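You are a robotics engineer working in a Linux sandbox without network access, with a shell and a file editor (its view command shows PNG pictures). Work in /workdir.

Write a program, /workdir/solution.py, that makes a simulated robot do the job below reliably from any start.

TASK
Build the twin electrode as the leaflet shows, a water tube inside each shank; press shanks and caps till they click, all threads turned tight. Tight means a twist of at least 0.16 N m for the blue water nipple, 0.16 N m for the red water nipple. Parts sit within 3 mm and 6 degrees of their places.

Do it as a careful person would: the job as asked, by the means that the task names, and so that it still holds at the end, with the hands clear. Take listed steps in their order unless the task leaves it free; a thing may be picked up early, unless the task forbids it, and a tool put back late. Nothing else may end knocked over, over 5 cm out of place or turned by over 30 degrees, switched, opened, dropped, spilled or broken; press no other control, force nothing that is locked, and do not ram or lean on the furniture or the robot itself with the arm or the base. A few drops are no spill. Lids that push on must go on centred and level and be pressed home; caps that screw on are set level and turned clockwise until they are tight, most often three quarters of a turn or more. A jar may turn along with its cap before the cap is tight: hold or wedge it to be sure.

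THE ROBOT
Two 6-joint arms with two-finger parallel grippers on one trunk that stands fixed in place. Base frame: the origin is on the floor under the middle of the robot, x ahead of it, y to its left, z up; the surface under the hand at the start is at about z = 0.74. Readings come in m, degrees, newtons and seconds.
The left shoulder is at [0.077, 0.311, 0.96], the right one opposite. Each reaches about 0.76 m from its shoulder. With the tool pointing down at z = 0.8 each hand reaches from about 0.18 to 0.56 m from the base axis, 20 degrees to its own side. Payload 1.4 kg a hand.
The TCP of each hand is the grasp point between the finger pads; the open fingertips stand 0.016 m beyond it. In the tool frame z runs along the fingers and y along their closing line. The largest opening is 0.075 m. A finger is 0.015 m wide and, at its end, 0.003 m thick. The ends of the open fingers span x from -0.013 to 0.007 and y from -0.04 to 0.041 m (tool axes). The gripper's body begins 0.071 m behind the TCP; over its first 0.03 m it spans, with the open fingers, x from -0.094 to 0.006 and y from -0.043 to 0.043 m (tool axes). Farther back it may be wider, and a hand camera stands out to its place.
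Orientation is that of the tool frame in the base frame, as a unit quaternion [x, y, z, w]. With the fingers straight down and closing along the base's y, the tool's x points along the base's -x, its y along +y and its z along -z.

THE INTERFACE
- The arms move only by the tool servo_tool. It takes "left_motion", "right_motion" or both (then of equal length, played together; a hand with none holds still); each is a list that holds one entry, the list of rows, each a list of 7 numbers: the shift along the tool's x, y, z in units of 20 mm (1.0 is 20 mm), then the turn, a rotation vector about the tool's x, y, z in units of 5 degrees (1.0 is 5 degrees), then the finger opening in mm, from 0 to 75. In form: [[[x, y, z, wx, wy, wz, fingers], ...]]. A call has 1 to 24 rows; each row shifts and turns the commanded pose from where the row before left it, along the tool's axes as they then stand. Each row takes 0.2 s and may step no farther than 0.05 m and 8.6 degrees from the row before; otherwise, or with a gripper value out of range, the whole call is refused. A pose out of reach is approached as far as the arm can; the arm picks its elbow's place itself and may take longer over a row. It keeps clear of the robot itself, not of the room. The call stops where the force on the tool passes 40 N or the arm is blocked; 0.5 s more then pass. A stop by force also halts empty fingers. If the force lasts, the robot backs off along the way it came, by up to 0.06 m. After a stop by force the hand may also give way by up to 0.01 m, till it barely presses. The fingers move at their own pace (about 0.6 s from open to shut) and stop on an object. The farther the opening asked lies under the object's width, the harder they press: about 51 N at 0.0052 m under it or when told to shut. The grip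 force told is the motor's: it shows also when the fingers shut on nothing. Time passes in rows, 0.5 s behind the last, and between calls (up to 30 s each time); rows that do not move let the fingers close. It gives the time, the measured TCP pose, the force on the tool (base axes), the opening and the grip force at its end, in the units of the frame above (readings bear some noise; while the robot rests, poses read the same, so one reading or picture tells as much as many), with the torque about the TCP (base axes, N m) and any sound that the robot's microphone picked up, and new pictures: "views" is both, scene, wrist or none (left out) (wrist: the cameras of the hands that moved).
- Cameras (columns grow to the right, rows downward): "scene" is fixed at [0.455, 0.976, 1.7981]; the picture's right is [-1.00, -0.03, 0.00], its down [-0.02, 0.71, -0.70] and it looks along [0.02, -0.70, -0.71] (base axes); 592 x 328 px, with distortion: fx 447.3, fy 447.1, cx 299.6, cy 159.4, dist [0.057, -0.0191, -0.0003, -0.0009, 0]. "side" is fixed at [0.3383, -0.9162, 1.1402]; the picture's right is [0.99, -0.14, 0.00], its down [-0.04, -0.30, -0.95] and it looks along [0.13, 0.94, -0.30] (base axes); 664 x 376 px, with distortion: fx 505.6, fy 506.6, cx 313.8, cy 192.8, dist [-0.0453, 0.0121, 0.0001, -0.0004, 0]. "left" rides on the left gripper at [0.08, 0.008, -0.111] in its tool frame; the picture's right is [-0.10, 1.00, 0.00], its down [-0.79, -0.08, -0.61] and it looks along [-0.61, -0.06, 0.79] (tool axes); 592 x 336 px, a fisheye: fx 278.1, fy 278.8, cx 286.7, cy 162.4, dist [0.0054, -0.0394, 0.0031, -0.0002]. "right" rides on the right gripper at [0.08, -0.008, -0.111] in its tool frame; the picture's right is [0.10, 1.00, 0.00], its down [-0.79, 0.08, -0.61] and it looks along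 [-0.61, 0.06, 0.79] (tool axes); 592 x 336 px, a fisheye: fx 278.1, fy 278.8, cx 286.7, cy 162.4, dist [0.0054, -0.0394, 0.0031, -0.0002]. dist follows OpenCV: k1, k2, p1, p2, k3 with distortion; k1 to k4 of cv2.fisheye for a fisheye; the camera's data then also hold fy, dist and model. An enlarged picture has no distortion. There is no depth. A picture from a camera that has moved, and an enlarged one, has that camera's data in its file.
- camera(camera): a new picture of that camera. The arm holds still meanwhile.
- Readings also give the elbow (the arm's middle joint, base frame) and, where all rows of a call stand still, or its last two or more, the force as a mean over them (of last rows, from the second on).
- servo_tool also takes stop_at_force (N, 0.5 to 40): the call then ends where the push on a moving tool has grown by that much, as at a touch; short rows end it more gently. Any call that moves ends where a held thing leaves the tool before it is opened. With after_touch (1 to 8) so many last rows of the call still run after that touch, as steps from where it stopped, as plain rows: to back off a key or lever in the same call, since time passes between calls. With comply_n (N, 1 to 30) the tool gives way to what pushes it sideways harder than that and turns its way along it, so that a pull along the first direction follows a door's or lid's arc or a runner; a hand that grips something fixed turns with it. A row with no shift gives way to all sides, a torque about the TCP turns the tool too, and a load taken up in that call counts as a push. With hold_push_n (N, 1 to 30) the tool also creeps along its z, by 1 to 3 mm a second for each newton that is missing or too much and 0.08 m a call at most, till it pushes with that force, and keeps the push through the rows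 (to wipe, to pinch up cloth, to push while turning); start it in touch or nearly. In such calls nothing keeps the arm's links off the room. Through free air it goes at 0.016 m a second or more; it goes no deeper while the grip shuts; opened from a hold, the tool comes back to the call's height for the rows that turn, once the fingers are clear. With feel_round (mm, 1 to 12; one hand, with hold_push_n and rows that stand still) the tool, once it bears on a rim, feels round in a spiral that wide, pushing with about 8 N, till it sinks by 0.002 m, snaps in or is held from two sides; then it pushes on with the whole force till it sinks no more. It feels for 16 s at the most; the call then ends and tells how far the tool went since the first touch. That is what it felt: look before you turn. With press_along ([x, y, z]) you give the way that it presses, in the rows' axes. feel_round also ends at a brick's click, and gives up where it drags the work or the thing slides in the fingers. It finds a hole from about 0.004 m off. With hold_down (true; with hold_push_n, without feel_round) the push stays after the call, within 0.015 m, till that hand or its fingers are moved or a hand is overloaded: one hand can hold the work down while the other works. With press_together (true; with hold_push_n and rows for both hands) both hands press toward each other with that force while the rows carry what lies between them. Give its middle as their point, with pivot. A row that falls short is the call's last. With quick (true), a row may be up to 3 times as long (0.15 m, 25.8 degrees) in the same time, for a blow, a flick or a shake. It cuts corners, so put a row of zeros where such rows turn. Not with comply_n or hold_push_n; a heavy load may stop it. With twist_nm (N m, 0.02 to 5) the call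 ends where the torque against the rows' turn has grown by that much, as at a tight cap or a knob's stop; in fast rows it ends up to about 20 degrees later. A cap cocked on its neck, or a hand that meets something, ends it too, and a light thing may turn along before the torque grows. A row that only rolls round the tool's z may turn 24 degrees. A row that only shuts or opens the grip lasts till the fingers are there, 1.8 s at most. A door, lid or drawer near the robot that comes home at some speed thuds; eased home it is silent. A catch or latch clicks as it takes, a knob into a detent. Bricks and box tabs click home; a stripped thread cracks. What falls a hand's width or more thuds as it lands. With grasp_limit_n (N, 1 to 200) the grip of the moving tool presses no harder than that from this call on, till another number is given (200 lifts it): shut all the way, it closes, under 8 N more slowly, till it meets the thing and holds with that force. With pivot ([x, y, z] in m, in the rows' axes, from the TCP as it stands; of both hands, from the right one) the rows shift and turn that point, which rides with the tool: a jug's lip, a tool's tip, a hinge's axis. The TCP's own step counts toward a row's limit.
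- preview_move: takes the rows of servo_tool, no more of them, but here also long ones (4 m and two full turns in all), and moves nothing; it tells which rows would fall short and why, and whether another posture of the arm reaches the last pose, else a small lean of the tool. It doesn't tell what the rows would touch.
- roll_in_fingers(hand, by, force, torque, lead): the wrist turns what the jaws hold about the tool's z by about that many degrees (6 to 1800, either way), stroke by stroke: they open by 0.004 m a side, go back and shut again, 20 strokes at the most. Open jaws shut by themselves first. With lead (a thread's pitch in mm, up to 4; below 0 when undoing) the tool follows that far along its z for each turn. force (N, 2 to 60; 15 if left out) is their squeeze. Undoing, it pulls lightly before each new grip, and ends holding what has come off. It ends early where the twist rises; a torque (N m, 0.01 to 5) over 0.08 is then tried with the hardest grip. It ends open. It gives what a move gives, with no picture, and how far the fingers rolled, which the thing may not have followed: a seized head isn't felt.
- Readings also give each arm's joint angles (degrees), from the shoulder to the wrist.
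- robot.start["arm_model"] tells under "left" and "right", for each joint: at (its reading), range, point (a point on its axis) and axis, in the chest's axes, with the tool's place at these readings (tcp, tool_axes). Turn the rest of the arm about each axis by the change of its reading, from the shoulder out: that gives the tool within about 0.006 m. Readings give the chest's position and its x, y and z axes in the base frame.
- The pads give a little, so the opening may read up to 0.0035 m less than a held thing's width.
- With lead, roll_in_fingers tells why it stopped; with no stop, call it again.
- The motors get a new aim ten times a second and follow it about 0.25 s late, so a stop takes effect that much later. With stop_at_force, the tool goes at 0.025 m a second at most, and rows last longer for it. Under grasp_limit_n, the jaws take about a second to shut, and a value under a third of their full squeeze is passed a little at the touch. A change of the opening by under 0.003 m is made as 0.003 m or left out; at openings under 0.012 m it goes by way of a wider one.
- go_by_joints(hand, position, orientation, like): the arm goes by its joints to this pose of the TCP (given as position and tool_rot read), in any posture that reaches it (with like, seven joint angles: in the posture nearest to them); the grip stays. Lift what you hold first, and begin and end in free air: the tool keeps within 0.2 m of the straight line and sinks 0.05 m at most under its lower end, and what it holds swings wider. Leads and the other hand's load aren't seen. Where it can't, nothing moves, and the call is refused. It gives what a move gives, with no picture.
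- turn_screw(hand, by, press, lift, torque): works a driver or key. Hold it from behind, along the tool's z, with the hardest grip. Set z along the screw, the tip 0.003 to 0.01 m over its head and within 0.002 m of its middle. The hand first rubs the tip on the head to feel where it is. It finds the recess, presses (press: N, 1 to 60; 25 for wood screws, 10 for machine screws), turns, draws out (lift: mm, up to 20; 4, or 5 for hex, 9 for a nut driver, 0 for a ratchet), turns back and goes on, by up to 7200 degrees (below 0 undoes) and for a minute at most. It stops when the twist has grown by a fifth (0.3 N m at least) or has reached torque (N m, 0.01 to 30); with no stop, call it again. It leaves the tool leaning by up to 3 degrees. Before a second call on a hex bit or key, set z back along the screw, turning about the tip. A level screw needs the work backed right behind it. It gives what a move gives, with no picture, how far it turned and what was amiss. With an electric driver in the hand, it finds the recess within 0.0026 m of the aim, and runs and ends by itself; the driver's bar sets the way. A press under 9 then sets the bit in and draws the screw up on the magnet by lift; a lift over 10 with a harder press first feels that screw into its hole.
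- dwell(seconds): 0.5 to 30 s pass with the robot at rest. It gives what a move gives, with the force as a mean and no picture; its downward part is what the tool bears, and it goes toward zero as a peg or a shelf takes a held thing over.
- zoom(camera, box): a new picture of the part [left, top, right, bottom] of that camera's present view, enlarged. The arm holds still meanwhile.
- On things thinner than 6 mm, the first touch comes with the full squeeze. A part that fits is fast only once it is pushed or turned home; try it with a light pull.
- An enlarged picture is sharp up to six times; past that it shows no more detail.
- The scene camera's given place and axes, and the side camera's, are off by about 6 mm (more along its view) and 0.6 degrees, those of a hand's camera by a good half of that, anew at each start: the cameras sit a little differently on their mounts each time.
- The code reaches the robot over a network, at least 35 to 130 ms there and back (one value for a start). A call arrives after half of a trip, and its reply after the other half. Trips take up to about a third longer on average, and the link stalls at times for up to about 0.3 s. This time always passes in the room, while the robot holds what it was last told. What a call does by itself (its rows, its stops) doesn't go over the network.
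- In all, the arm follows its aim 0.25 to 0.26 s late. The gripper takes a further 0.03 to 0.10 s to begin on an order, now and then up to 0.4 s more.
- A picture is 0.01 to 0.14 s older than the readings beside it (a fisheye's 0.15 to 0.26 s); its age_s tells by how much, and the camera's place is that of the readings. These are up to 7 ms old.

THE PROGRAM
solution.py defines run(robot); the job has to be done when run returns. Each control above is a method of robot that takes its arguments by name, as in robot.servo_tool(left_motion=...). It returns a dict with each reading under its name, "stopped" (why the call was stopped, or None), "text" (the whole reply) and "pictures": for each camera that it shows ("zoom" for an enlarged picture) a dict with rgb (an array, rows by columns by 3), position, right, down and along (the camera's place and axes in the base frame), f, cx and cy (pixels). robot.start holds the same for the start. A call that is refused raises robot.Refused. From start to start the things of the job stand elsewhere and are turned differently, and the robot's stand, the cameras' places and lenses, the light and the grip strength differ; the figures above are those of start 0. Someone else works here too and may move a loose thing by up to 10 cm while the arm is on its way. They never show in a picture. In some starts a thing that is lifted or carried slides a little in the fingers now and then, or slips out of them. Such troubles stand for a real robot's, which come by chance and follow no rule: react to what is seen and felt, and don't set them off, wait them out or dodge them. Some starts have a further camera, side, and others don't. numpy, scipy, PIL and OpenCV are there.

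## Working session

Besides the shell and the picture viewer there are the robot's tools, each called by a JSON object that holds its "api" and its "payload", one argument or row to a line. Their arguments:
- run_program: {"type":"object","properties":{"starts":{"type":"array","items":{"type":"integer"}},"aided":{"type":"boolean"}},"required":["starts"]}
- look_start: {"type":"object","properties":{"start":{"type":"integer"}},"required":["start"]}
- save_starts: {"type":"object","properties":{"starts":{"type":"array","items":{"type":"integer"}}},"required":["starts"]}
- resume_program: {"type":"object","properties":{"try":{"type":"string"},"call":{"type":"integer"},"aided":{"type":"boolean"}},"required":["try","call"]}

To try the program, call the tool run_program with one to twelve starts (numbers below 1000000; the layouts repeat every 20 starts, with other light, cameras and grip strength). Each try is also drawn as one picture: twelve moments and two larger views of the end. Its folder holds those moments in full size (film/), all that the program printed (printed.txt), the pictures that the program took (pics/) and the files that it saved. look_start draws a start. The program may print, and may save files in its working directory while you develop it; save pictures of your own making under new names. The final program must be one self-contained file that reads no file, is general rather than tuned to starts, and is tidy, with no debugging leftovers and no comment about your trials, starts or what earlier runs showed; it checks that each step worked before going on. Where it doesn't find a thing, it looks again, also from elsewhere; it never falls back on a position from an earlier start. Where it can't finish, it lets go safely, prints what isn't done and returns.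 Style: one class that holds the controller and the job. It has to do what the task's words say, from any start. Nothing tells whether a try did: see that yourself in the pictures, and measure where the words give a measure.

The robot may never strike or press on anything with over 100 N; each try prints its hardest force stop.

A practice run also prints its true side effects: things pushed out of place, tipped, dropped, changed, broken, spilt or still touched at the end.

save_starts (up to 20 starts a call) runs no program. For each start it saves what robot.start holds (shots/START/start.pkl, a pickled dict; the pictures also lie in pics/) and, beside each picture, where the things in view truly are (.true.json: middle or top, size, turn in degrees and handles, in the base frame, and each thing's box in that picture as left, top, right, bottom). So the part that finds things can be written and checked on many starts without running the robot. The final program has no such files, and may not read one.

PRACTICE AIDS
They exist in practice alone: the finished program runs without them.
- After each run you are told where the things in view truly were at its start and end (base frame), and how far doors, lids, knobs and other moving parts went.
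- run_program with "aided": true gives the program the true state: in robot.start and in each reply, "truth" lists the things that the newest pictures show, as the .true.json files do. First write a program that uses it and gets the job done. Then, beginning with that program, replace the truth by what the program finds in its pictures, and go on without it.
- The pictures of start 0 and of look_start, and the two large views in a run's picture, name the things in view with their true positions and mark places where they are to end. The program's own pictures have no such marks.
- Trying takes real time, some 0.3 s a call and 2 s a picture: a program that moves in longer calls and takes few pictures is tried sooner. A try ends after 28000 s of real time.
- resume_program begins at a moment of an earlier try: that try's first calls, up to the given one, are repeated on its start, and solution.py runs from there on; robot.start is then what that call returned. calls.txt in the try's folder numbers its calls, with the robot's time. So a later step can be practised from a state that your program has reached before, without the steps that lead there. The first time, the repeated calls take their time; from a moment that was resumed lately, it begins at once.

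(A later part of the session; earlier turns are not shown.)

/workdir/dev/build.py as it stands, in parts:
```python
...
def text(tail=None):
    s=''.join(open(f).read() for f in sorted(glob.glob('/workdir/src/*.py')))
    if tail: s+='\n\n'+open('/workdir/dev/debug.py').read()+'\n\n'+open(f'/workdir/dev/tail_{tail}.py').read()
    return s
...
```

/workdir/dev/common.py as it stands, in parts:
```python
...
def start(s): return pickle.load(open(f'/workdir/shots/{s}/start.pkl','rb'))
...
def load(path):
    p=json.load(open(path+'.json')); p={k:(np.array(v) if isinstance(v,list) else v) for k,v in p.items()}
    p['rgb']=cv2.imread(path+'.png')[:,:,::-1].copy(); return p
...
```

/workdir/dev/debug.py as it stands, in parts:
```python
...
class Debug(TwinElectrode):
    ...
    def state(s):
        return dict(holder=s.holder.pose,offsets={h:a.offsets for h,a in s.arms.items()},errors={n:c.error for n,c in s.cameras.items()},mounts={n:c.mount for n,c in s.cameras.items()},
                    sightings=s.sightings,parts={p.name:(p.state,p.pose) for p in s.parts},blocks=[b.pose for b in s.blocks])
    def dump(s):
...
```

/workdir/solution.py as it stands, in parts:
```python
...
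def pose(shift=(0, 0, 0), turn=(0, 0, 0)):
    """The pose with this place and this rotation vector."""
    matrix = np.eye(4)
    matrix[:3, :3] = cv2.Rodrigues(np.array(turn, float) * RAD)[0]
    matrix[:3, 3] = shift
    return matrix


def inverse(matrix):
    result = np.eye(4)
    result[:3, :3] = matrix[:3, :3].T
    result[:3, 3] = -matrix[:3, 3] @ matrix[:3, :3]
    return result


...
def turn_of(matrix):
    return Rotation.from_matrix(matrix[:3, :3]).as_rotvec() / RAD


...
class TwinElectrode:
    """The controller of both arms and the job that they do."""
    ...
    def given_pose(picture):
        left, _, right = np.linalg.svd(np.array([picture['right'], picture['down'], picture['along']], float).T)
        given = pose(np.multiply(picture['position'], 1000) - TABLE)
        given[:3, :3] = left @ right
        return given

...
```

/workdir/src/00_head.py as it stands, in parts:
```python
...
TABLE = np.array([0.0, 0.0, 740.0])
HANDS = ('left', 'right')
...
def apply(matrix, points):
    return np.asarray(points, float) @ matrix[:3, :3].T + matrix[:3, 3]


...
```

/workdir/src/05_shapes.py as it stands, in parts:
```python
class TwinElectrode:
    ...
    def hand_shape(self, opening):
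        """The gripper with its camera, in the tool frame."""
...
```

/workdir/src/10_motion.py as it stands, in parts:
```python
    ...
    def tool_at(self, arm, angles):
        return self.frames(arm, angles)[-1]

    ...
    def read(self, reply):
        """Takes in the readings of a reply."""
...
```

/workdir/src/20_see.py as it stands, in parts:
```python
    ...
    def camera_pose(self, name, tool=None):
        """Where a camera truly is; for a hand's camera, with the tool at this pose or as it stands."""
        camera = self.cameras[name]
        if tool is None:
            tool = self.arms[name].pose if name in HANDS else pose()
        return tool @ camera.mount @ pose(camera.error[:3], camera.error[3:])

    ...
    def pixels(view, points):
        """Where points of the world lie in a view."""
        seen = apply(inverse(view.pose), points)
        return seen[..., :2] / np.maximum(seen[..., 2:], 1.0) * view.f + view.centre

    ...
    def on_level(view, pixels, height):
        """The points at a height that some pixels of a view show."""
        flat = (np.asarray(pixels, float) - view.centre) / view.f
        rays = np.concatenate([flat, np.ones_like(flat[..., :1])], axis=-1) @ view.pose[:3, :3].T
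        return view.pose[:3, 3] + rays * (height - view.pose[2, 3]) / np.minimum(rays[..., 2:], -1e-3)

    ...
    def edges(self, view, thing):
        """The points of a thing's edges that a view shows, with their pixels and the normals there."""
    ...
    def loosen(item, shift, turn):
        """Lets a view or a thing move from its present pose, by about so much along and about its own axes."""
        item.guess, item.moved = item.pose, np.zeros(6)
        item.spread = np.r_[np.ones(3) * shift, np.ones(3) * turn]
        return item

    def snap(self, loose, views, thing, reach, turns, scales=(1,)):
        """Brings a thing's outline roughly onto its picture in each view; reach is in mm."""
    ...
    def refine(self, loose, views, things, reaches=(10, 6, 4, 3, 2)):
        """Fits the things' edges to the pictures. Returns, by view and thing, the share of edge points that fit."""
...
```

```bash
cd /workdir && python3 - <<'EOF'
import sys; sys.path.insert(0,'/workdir'); import pickle,time,numpy as np
import solution as S
from scipy.spatial.transform import Rotation as Rot
np.set_printoptions(precision=2)
for st in (0,1):
    log=pickle.load(open(f'runs/005_start{st}/log.pkl','rb')); k=0
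    for name,arg,r,pics,t in log:
        if name!='zoom': last=r; continue
        c=arg['camera']
        if c not in S.HANDS: continue
        T=S.pose(np.array(last[c+'_position'])*1000-S.TABLE); T[:3,:3]=Rot.from_quat(last[c+'_tool_rot']).as_matrix()
        M=S.inverse(T)@S.TwinElectrode.given_pose(pics['zoom']); k+=1
        if k%3==0: print(st,c,M[:3,3],S.turn_of(M))
EOF
```

```text
0 left [  80.83    8.43 -111.91] [-28.45 -31.36  91.7 ]
0 left [  80.77    7.79 -112.16] [-28.51 -31.22  91.62]
0 left [  80.55    7.86 -112.01] [-28.59 -31.29  91.75]
0 left [  80.56    8.17 -112.29] [-28.65 -31.24  91.73]
0 left [  79.64    8.28 -111.69] [-28.59 -31.23  91.68]
0 right [  78.05   -7.44 -112.36] [-30.59 -27.6   80.96]
0 right [  78.43   -8.93 -112.57] [-30.61 -27.64  80.93]
0 right [  78.98   -9.09 -112.66] [-30.6  -27.71  80.94]
0 right [  79.27   -9.23 -112.69] [-30.58 -27.69  80.99]
0 right [  78.2    -9.2  -112.24] [-30.66 -27.64  80.98]
1 left [  80.88    8.66 -111.97] [-28.38 -31.44  91.79]
1 left [  80.4     8.01 -112.11] [-28.44 -31.45  91.8 ]
1 left [  80.68    8.58 -111.95] [-28.45 -31.33  91.71]
1 left [  80.85    8.23 -112.19] [-28.45 -31.38  91.83]
1 left [  80.19    7.61 -112.04] [-28.44 -31.43  91.82]
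1 right [  77.41   -7.52 -111.5 ] [-30.58 -27.79  81.11]
1 right [  77.58   -9.29 -111.48] [-30.59 -27.68  81.07]
1 right [  77.47   -8.1  -112.33] [-30.52 -27.74  81.05]
1 right [  78.09   -6.98 -111.92] [-30.62 -27.85  81.1 ]
1 right [  77.6    -8.6  -111.36] [-30.68 -27.77  81.04]
```

{"api": "run_program", "payload": {
  "starts": [0,2],
  "aided": true
}}

```text
start 0: the program ran to its end; ended at 98 s after 89 calls; force stops 0; side effects: none; picture: runs/007_start0/film.png
truly, at the start (base frame, m): long water tube middle [0.417, 0.211, 0.791], turned -100.0 degrees; spatter sleeve middle [0.367, 0.345, 0.752], turned -39.0 degrees; short water tube middle [0.601, -0.274, 0.779], turned -83.0 degrees; spatter sleeve middle [0.44, -0.18, 0.752], turned -46.0 degrees; long shank middle [0.651, 0.148, 0.752], turned 164.0 degrees; welding cap middle [0.633, 0.402, 0.748], turned 121.0 degrees; blue water nipple middle [0.567, 0.334, 0.753], turned -104.0 degrees; blue dust cap middle [0.498, 0.275, 0.75], turned -81.0 degrees; short shank middle [0.517, -0.164, 0.752], turned 148.0 degrees; welding cap middle [0.556, -0.353, 0.748], turned -149.0 degrees; red water nipple middle [0.669, -0.158, 0.753], turned -173.0 degrees; red dust cap middle [0.346, -0.24, 0.75], turned -51.0 degrees; long shank block middle [0.417, 0.211, 0.75], turned -100.0 degrees
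truly, at the end (base frame, m): long water tube middle [0.417, 0.211, 0.791], turned -100.0 degrees; spatter sleeve middle [0.367, 0.345, 0.752], turned -39.0 degrees; short water tube middle [0.601, -0.274, 0.779], turned -83.0 degrees; spatter sleeve middle [0.44, -0.18, 0.752], turned -46.0 degrees; long shank middle [0.651, 0.148, 0.752], turned 164.0 degrees; welding cap middle [0.633, 0.402, 0.748], turned 121.0 degrees; blue water nipple middle [0.567, 0.334, 0.753], turned -104.0 degrees; blue dust cap middle [0.498, 0.275, 0.75], turned -81.0 degrees; short shank middle [0.517, -0.164, 0.752], turned 148.0 degrees; welding cap middle [0.556, -0.353, 0.748], turned -149.0 degrees; red water nipple middle [0.669, -0.158, 0.753], turned -173.0 degrees; red dust cap middle [0.346, -0.24, 0.75], turned -51.0 degrees; long shank block middle [0.417, 0.211, 0.75], turned -100.0 degrees; short shank block middle [0.601, -0.274, 0.75], turned -83.0 degrees
reads files: 1584
[51 t56] shares [0.91, 0.86, 0.86, 0.78, 0.82, 0.89, 0.89, 0.86, 0.89, 0.79, 0.8, 0.88, 0.88] holder [520.4, -1.2] -0.3
real 101 s, cpu 7 s, sim 98 s, calls 89, pics 35

start 2: the program ran to its end; ended at 96 s after 84 calls; force stops 0; side effects: none; picture: runs/007_start2/film.png
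truly, at the start (base frame, m): long water tube middle [0.278, 0.653, 0.791], turned -46.0 degrees; spatter sleeve middle [0.072, 0.698, 0.752], turned 38.0 degrees; short water tube middle [0.507, 0.205, 0.779], turned -18.0 degrees; spatter sleeve middle [0.323, 0.248, 0.752], turned 15.0 degrees; long shank middle [0.48, 0.422, 0.752], turned -39.0 degrees; welding cap middle [0.201, 0.546, 0.748], turned 121.0 degrees; blue water nipple middle [0.451, 0.547, 0.753], turned 152.0 degrees; blue dust cap middle [0.037, 0.501, 0.75], turned 145.0 degrees; short shank middle [0.654, 0.298, 0.752], turned 51.0 degrees; welding cap middle [0.632, 0.199, 0.748], turned -154.0 degrees; red water nipple middle [0.253, 0.353, 0.753], turned -126.0 degrees; red dust cap middle [0.423, 0.29, 0.75], turned 134.0 degrees; long shank block middle [0.278, 0.653, 0.75], turned -46.0 degrees; short shank block middle [0.507, 0.205, 0.75], turned -18.0 degrees
truly, at the end (base frame, m): long water tube middle [0.278, 0.653, 0.791], turned -46.0 degrees; spatter sleeve middle [0.072, 0.698, 0.752], turned 38.0 degrees; short water tube middle [0.507, 0.205, 0.779], turned -18.0 degrees; spatter sleeve middle [0.323, 0.248, 0.752], turned 15.0 degrees; long shank middle [0.48, 0.422, 0.752], turned -39.0 degrees; welding cap middle [0.201, 0.546, 0.748], turned 121.0 degrees; blue water nipple middle [0.451, 0.547, 0.753], turned 152.0 degrees; blue dust cap middle [0.037, 0.501, 0.75], turned 145.0 degrees; short shank middle [0.654, 0.298, 0.752], turned 51.0 degrees; welding cap middle [0.632, 0.199, 0.748], turned -154.0 degrees; red water nipple middle [0.253, 0.353, 0.753], turned -126.0 degrees; red dust cap middle [0.423, 0.29, 0.75], turned 134.0 degrees; long shank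 block middle [0.278, 0.653, 0.75], turned -46.0 degrees; short shank block middle [0.507, 0.205, 0.75], turned -18.0 degrees
reads files: 1584
[46 t56] shares [0.86, 0.89, 0.89, 0.84, 0.86, 0.9, 0.83, 0.84, 0.89, 0.86, 0.91] holder [386.0, 437.6] 44.8
real 91 s, cpu 6 s, sim 96 s, calls 84, pics 33
```

```bash
cd /workdir && cat > dev/off.py <<'EOF'
"""offline access to a run: rebuilds the controller and its views"""
import sys,pickle,glob,types,time,numpy as np,cv2,os
sys.path.insert(0,'/workdir/dev'); import build
S=types.ModuleType('S'); exec(compile(build.text()+'\n'+open('/workdir/dev/debug.py').read(),'S','exec'),S.__dict__)
globals().update({k:v for k,v in S.__dict__.items() if not k.startswith('__')})
def fake(st):
    r=types.SimpleNamespace(start=pickle.load(open(f'/workdir/shots/{st%20}/start.pkl','rb')),Refused=Exception); return S.Debug(r)
class Run:
    def __init__(s,name):
        s.dir=f'/workdir/runs/{name}/'; s.log=pickle.load(open(s.dir+'log.pkl','rb')); s.metas=s.log['metas']; s.st=int(name.split('start')[1]); s.d=fake(s.st); s.restore(s.log['state'])
        s.files=sorted(glob.glob(s.dir+'pics/*_zoom.png'),key=lambda f:int(os.path.basename(f).split('_')[0]))[-len(s.metas):]
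    def restore(s,z):
        d=s.d; d.holder.pose=z['holder']
        for h,a in d.arms.items(): a.offsets=z['offsets'][h]
        for n,c in d.cameras.items():
            if n in z['errors']: c.error=z['errors'][n]; c.mount=z['mounts'][n]
    def view(s,i,recal=False):
        m=s.metas[i]; d=s.d; rgb=cv2.imread(s.files[i])[:,:,::-1].copy()
        lab=cv2.cvtColor(rgb.astype(np.float32)/255,cv2.COLOR_RGB2Lab)*np.float32([.8,1,1])
        v=Record(camera=m['camera'],rgb=rgb,lab=cv2.GaussianBlur(lab,(0,0),.8),f=m['f'],centre=m['centre'],angles=m['angles'],pose=m['pose'],balls=m['balls'],hands=[Record(shape=d.hand_shape(w),pose=p) for w,p in m['hands']],n=m['n'],meta=m)
        if recal:
            a=d.arms.get(v.camera); tool=d.tool_at(a,v.angles+a.offsets) if a else None; v.pose=d.camera_pose(v.camera,tool)
            if a: v.hands[HANDS.index(v.camera)].pose=tool
        return v
def dots(im,px,col,r=.8):
    for u in px:
        if np.abs(u).max()<1e4: cv2.circle(im,(int(u[0]*16),int(u[1]*16)),int(r*16),col,-1,cv2.LINE_AA,4)
def overlay(d,v,things,cols=((0,255,255),(255,0,255),(255,255,0)),im=None):
    im=v.rgb[:,:,::-1].copy() if im is None else im
    for k,t in enumerate(things): dots(im,d.edges(v,t)[1],cols[min(k,len(cols)-1)])
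    return im
def sheet(ims,cols,out='/workdir/dev/t.png',sc=1,labels=None):
    ims=[cv2.resize(i,None,fx=sc,fy=sc,interpolation=cv2.INTER_AREA) if sc!=1 else i for i in ims]
    H=max(i.shape[0] for i in ims); W=max(i.shape[1] for i in ims); o=np.zeros((H*((len(ims)+cols-1)//cols),W*cols,3),np.uint8)
    for k,i in enumerate(ims):
        i=np.ascontiguousarray(i)
        if labels: cv2.putText(i,str(labels[k]),(3,14),0,.45,(0,255,255),1)
        o[k//cols*H:k//cols*H+i.shape[0],k%cols*W:k%cols*W+i.shape[1]]=i
    cv2.imwrite(out,o)
EOF
cat runs/007_start0/notes.txt; cd dev; python3 - <<'EOF'
from off import *
from scipy.spatial.transform import Rotation as Rot
r=Run('007_start0'); d=r.d
last=None;k=0
for n,name,arg,rep in r.log['calls']:
    if name!='zoom': last=rep; continue
    m=r.metas[k]; k+=1; c=m['camera']
    if c in HANDS and k%2:
        T=pose(np.array(last[c+'_position'])*1000-TABLE); T[:3,:3]=Rot.from_quat(last[c+'_tool_rot']).as_matrix(); print(c,(inverse(T)@m['given'])[:3,3])
for g in r.log['state']['sightings']:
    a=d.arms.get(g.camera); tool=d.tool_at(a,g.angles+a.offsets) if a else None
    miss=inverse(d.holder.pose)@d.camera_pose(g.camera,tool)@inverse(g.relative); print(g.camera,miss[:3,3],turn_of(miss).round(2))
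d.true={k:None for k in ()}
for p in d.parts: p.pose=r.log['true'][p.name]
ims=[];L=[]
for i,m in enumerate(r.metas):
    if m['tag'].startswith('close'):
        v=r.view(i); ims.append(overlay(d,v,[d.holder]+d.parts)); L.append(m['tag'])
        for h in v.hands: h.shape.sharp=h.shape.piece>=0
        hd=v.hands[HANDS.index(v.camera)]; dots(ims[-1],d.pixels(v,apply(hd.pose,hd.shape.points[hd.shape.piece<6])),(0,0,255))
sheet(ims,4,sc=.8,labels=L)
EOF
```

```text
[51 t56] left [-0.2, 0.4, 0.1, 0.6, 0.3, 3.1] [-0.67, -3.83, 2.07, -0.33, 0.05, 0.14]
[70 t78] right [-0.2, 0.5, 0.3, 1.5, 0.3, 0.4] [2.85, -2.18, -0.19, -0.44, -0.29, -0.32]
left [  80.6    8.7 -111.9]
left [  80.4    8.  -111.9]
left [  80.1    8.6 -111.8]
right [  79.    -9.3 -112.9]
right [  77.8   -8.3 -110.9]
right [  78.    -9.1 -112.2]
left [  80.1    8.4 -112. ]
left [  80.3    8.7 -111.8]
left [  80.4    8.8 -111.8]
right [  78.    -8.6 -111.8]
right [  77.7   -8.  -112.1]
right [  78.4   -8.3 -112.7]
scene [ 0.1  0.  -0.1] [-0.2 -0.2  0. ]
left [ 0.4 -0.4 -0.5] [-0.2  0.  -0.1]
left [-0.4  0.1  0.3] [-0.   0.1 -0.2]
left [0.3 0.5 0.4] [-0.1  0.4  0.1]
left [-1.1  1.8 -0.5] [0.  0.3 0.2]
left [ 0.3 -0.6 -0.1] [-0.3 -0.2 -0.2]
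left [ 0.3 -0.6  0.4] [0.  0.1 0.1]
right [-0.4  0.2 -0.2] [-0.1  0.1  0.1]
right [ 0.4  0.2 -0.1] [ 0.2 -0.3  0.1]
right [-0.5 -0.3 -0.5] [-0.1  0.2 -0. ]
right [-0.   0.4  0.3] [ 0.2  0.3 -0.1]
right [ 0.2 -1.  -0. ] [0.1 0.1 0.2]
right [0.3 0.2 0.5] [ 0.1  0.2 -0. ]
```

View /workdir/dev/t.png

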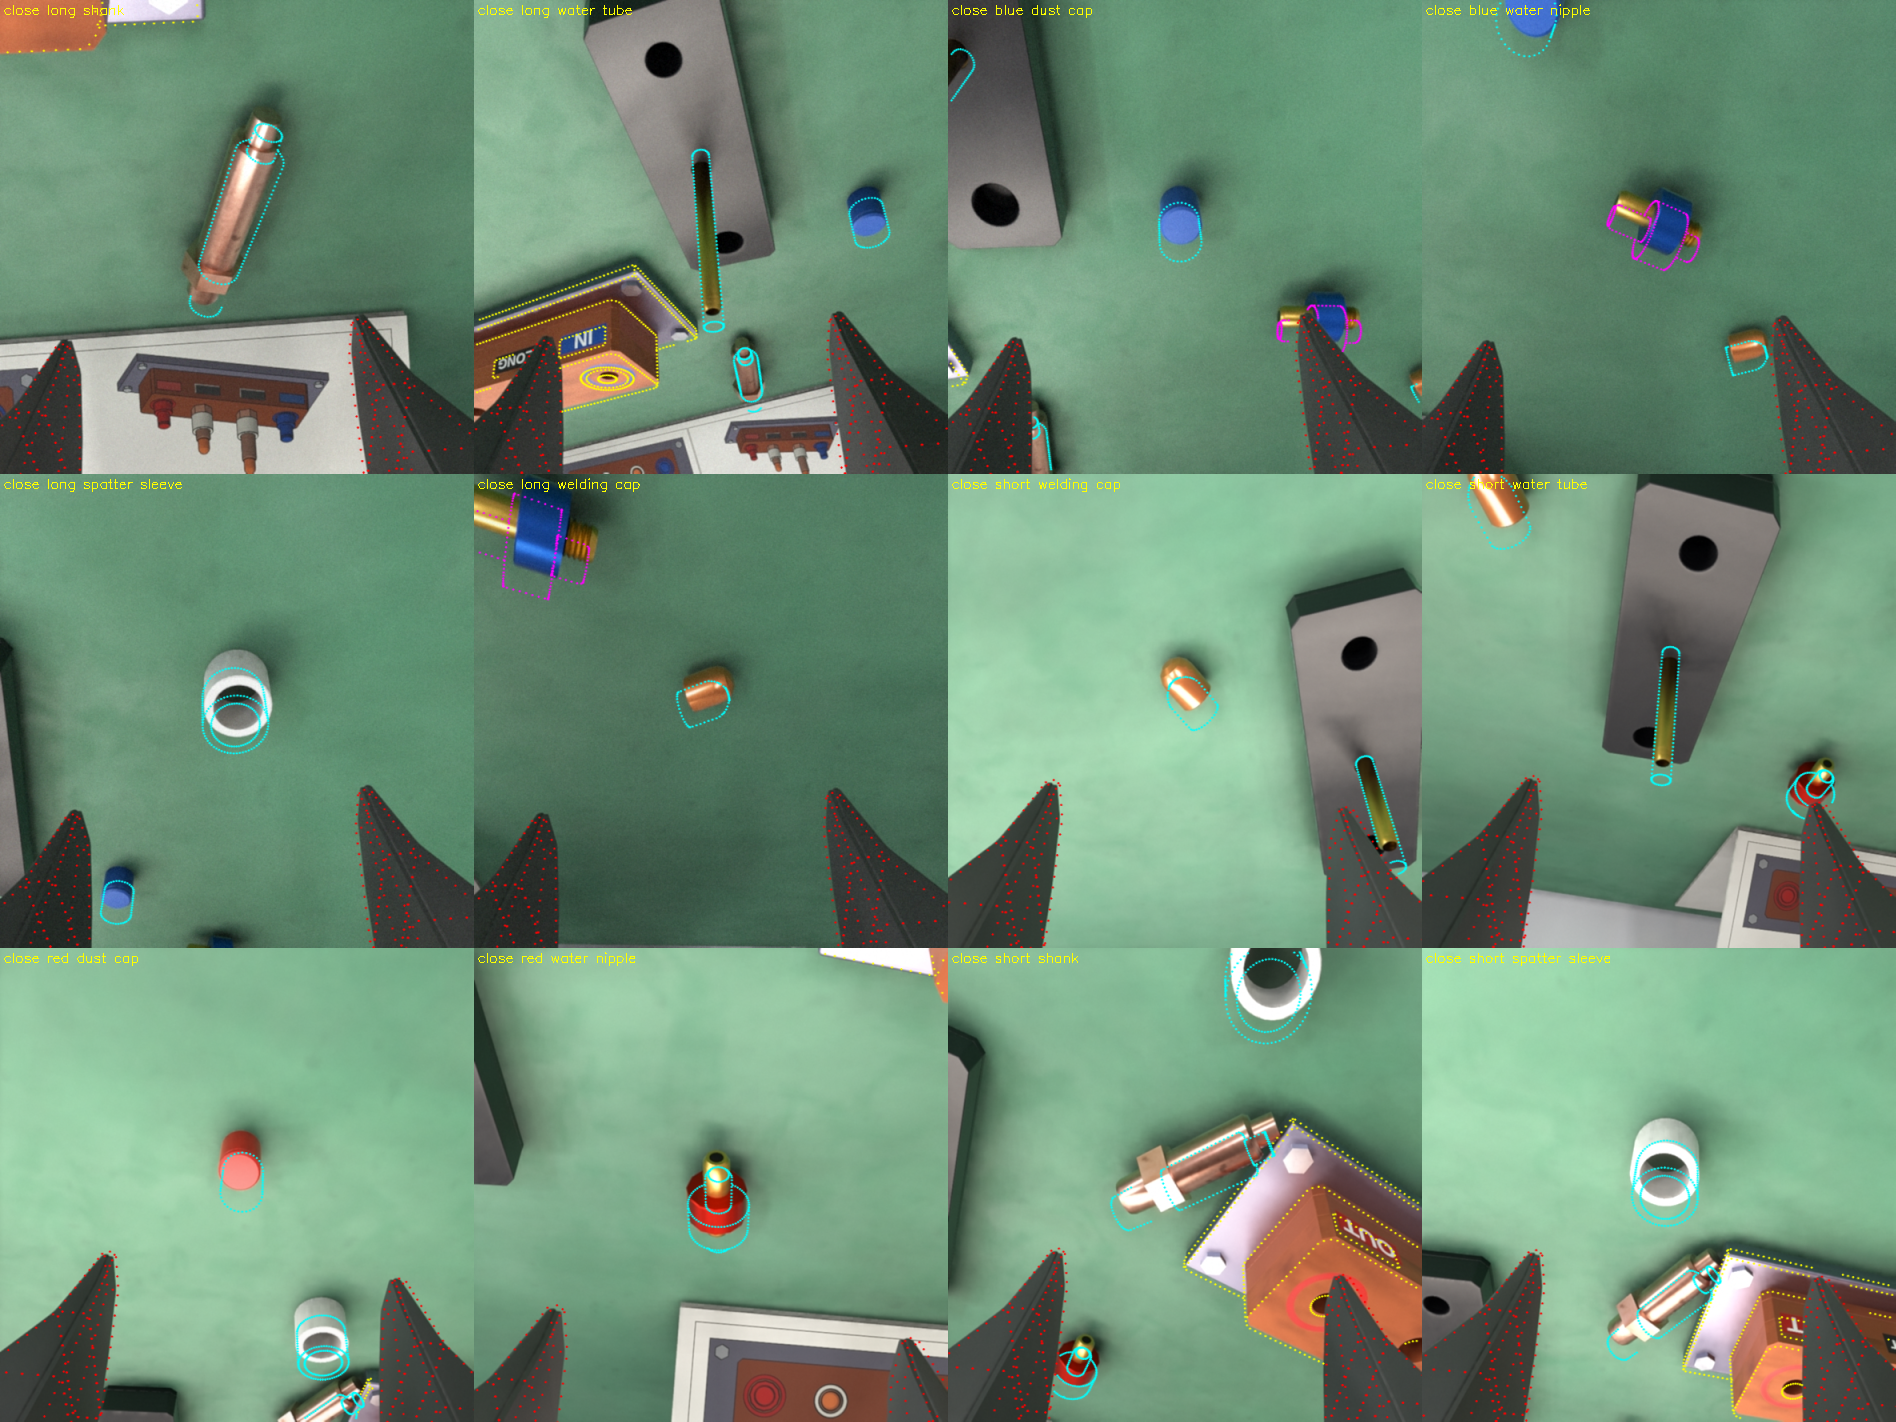

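```bash
cd /workdir/dev; cat > gauge.py <<'EOF'
from off import *
from scipy.optimize import least_squares
def obs(r):
    d=r.d; out=[]
    for p in d.parts: p.pose=r.log['true'].get(p.name)
    for i,m in enumerate(r.metas):
        if m['tag'].startswith('close'):
            p=[p for p in d.parts if p.name==m['tag'][6:]][0]
            if p.kind in('tube',): continue
            v=r.view(i,True); T=p.pose; c=apply(T,p.shape.centre)
            lo=[d.loosen(p,10,1)]; d.snap(lo,[v],p,20,(-4,0,4)); q=d.refine(lo,[v],[p])[0,0]
            px=d.pixels(v,apply(p.pose,p.shape.centre)); g=d.on_level(v,px,c[2]); p.pose=T
            out.append((v,c,px,q,p.name,g-c))
    return out
for name in sys.argv[1:]:
    r=Run(name); d=r.d; O=obs(r); print(name)
    for v,c,px,q,n,e in O: print('  ',v.camera,n,c,e,round(q,2))
    O=[o for o in O if o[3]>.4]; H0=d.holder.pose; SG=[g for g in r.log['state']['sightings'] if g.camera in HANDS]
    for mode in('plain','scale','z','base'):
        sp=np.r_[100,100,30,[1,1,1.5,2.5,2.5,2.5]*2,([3]*3+[.35]*3)*2,.05 if mode=='scale' else 1e-6,20 if mode=='z' else 1e-6,[20 if mode=='base' else 1e-6]*3]
        def res(x,raw=False):
            H=H0@pose((x[0],x[1],x[28]),(0,0,x[2])); o=[x/sp]
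            def cam(n,a):
                k=HANDS.index(n); d.cameras[n].error=x[15+6*k:21+6*k]; return pose(x[29:32])@d.camera_pose(n,d.tool_at(d.arms[n],a+x[3+6*k:9+6*k]))
            for g in SG:
                rel=g.relative.copy(); rel[:3,3]*=1+x[27]; m=inverse(H)@cam(g.camera,g.angles)@inverse(rel); o.append(np.r_[m[:3,3],turn_of(m)/.3])
            for v,c,px,q,n,e in O:
                v.pose=cam(v.camera,v.angles); o.append((d.pixels(v,c)-px)/v.f*np.linalg.norm(c-v.pose[:3,3]))
            return np.concatenate(o)
        z=least_squares(res,np.zeros(len(sp)),x_scale=sp); x=z.x; f=z.fun[len(sp):]
        print(mode,'cost',round(z.cost,1),'rms',f[:6*len(SG)].std().round(2),f[6*len(SG):].std().round(2),'H',x[:3],'dq',x[3:15],'cam',x[15:18],x[21:24],'extra',round(x[27],3),x[28:])
EOF
python3 gauge.py 007_start0 007_start2
```

```text
007_start0
   left long shank [651. 148.  12.] [-6.9 -1.3  0. ] 0.54
   left blue dust cap [498. 275.  10.] [-7.9  1.7  0. ] 1.0
   left blue water nipple [567. 334.  13.] [-7.1  0.4  0. ] 0.66
   left long spatter sleeve [367. 345.  12.] [-8.4  1.   0. ] 0.92
   left long welding cap [633. 402.   8.] [-8.6  0.9  0. ] 0.91
   right short welding cap [ 556. -353.    8.] [-9.2 -1.5  0. ] 1.0
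   right red dust cap [ 346. -240.   10.] [-10.   -2.3   0. ] 1.0
   right red water nipple [ 669. -158.   13.] [-8.5 -1.7  0. ] 0.77
   right short shank [ 517. -164.   12.] [-8.4 -2.4  0. ] 0.73
   right short spatter sleeve [ 440. -180.   12.] [-9.8 -2.4  0. ] 0.84
plain cost 123.5 rms 1.36 1.95 H [4.6 0.3 0.1] dq [ 0.   0.6  0.   0.3  0.4  3.1 -0.4  0.9  0.1  1.1  0.3  0.3] cam [-2.1 -0.   5.3] [3.7 3.4 2.1] extra 0.0 [ 0.  0.  0. -0.]
scale cost 110.0 rms 1.24 1.9 H [5.  0.2 0.1] dq [ 0.   0.8  0.1  0.1  0.4  3.1 -0.4  1.   0.2  0.8  0.3  0.3] cam [-2.2  3.1 -1.9] [ 3.8  6.2 -4.7] extra 0.018 [ 0.  0.  0. -0.]
z cost 51.1 rms 0.82 1.39 H [-0.8  0.3  0.1] dq [-0.2  0.3 -1.   1.9  0.4  3.  -0.1  0.4 -0.7  2.7  0.3  0.4] cam [-1.5  0.2 -0.2] [ 3.2  3.5 -2.6] extra 0.0 [10.2  0.  -0.   0. ]
base cost 22.9 rms 0.58 0.64 H [7.7 1.1 0. ] dq [-0.1  0.4 -0.2  1.1  0.4  3.1 -0.1  0.5  0.   1.9  0.3  0.5] cam [-1.3 -3.9  0.8] [ 4. -1. -1.] extra 0.0 [ 0.   9.1  0.  -2.1]
007_start2
   left short spatter sleeve [323. 248.  12.] [10.3 -5.  -0. ] 0.97
   left short welding cap [632. 199.   8.] [12.8 -5.3  0. ] 1.0
   left short shank [654. 298.  12.] [14.5 -6.8  0. ] 0.7
   left red dust cap [423. 290.  10.] [11.2 -6.   0. ] 1.0
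   left red water nipple [253. 353.  13.] [ 1.6 -6.   0. ] 0.24
   left long shank [480. 422.  12.] [11.6 -8.7  0. ] 0.52
   left blue water nipple [451. 547.  13.] [14.2 -3.9  0. ] 0.8
   left long welding cap [201. 546.   8.] [14.7 -3.6 -0. ] 0.9
   left long spatter sleeve [ 72. 698.  12.] [16.   2.2  0. ] 0.99
   left blue dust cap [ 37. 501.  10.] [14.5 -0.7  0. ] 1.0
plain cost 196.4 rms 1.34 3.64 H [-2.3 10.5  0.2] dq [-0.4  0.8 -0.4 -3.1  1.2  0.5 -0.6  0.7  1.5 -2.8 -1.2  0.6] cam [ 8.8 -5.4 -9.1] [ 2.1 -0.7 -4.6] extra 0.0 [-0. -0. -0.  0.]
scale cost 196.4 rms 1.34 3.64 H [-2.3 10.5  0.2] dq [-0.4  0.8 -0.4 -3.1  1.2  0.5 -0.6  0.7  1.5 -2.8 -1.2  0.6] cam [ 8.8 -5.4 -9.1] [ 2.1 -0.7 -4.6] extra 0.0 [-0. -0. -0.  0.]
z cost 184.4 rms 1.25 3.59 H [1.2 9.1 0. ] dq [-0.5  0.8  0.3 -4.2  1.1  0.6 -0.8  1.2  1.5 -3.3 -1.2  0.6] cam [ 9.3 -5.1 -4.9] [ 1.8 -2.7 -2.8] extra 0.0 [-6. -0.  0. -0.]
base cost 36.7 rms 0.68 1.24 H [-6.3 12.4  0.3] dq [ 0.4  0.   0.4 -3.9  2.   0.8 -1.1  0.7  1.9 -3.3 -1.2  0.1] cam [ 1.7  0.1 -4.4] [-1.1  0.7 -4.4] extra 0.0 [ -0.  -10.8   1.    0.1]
```

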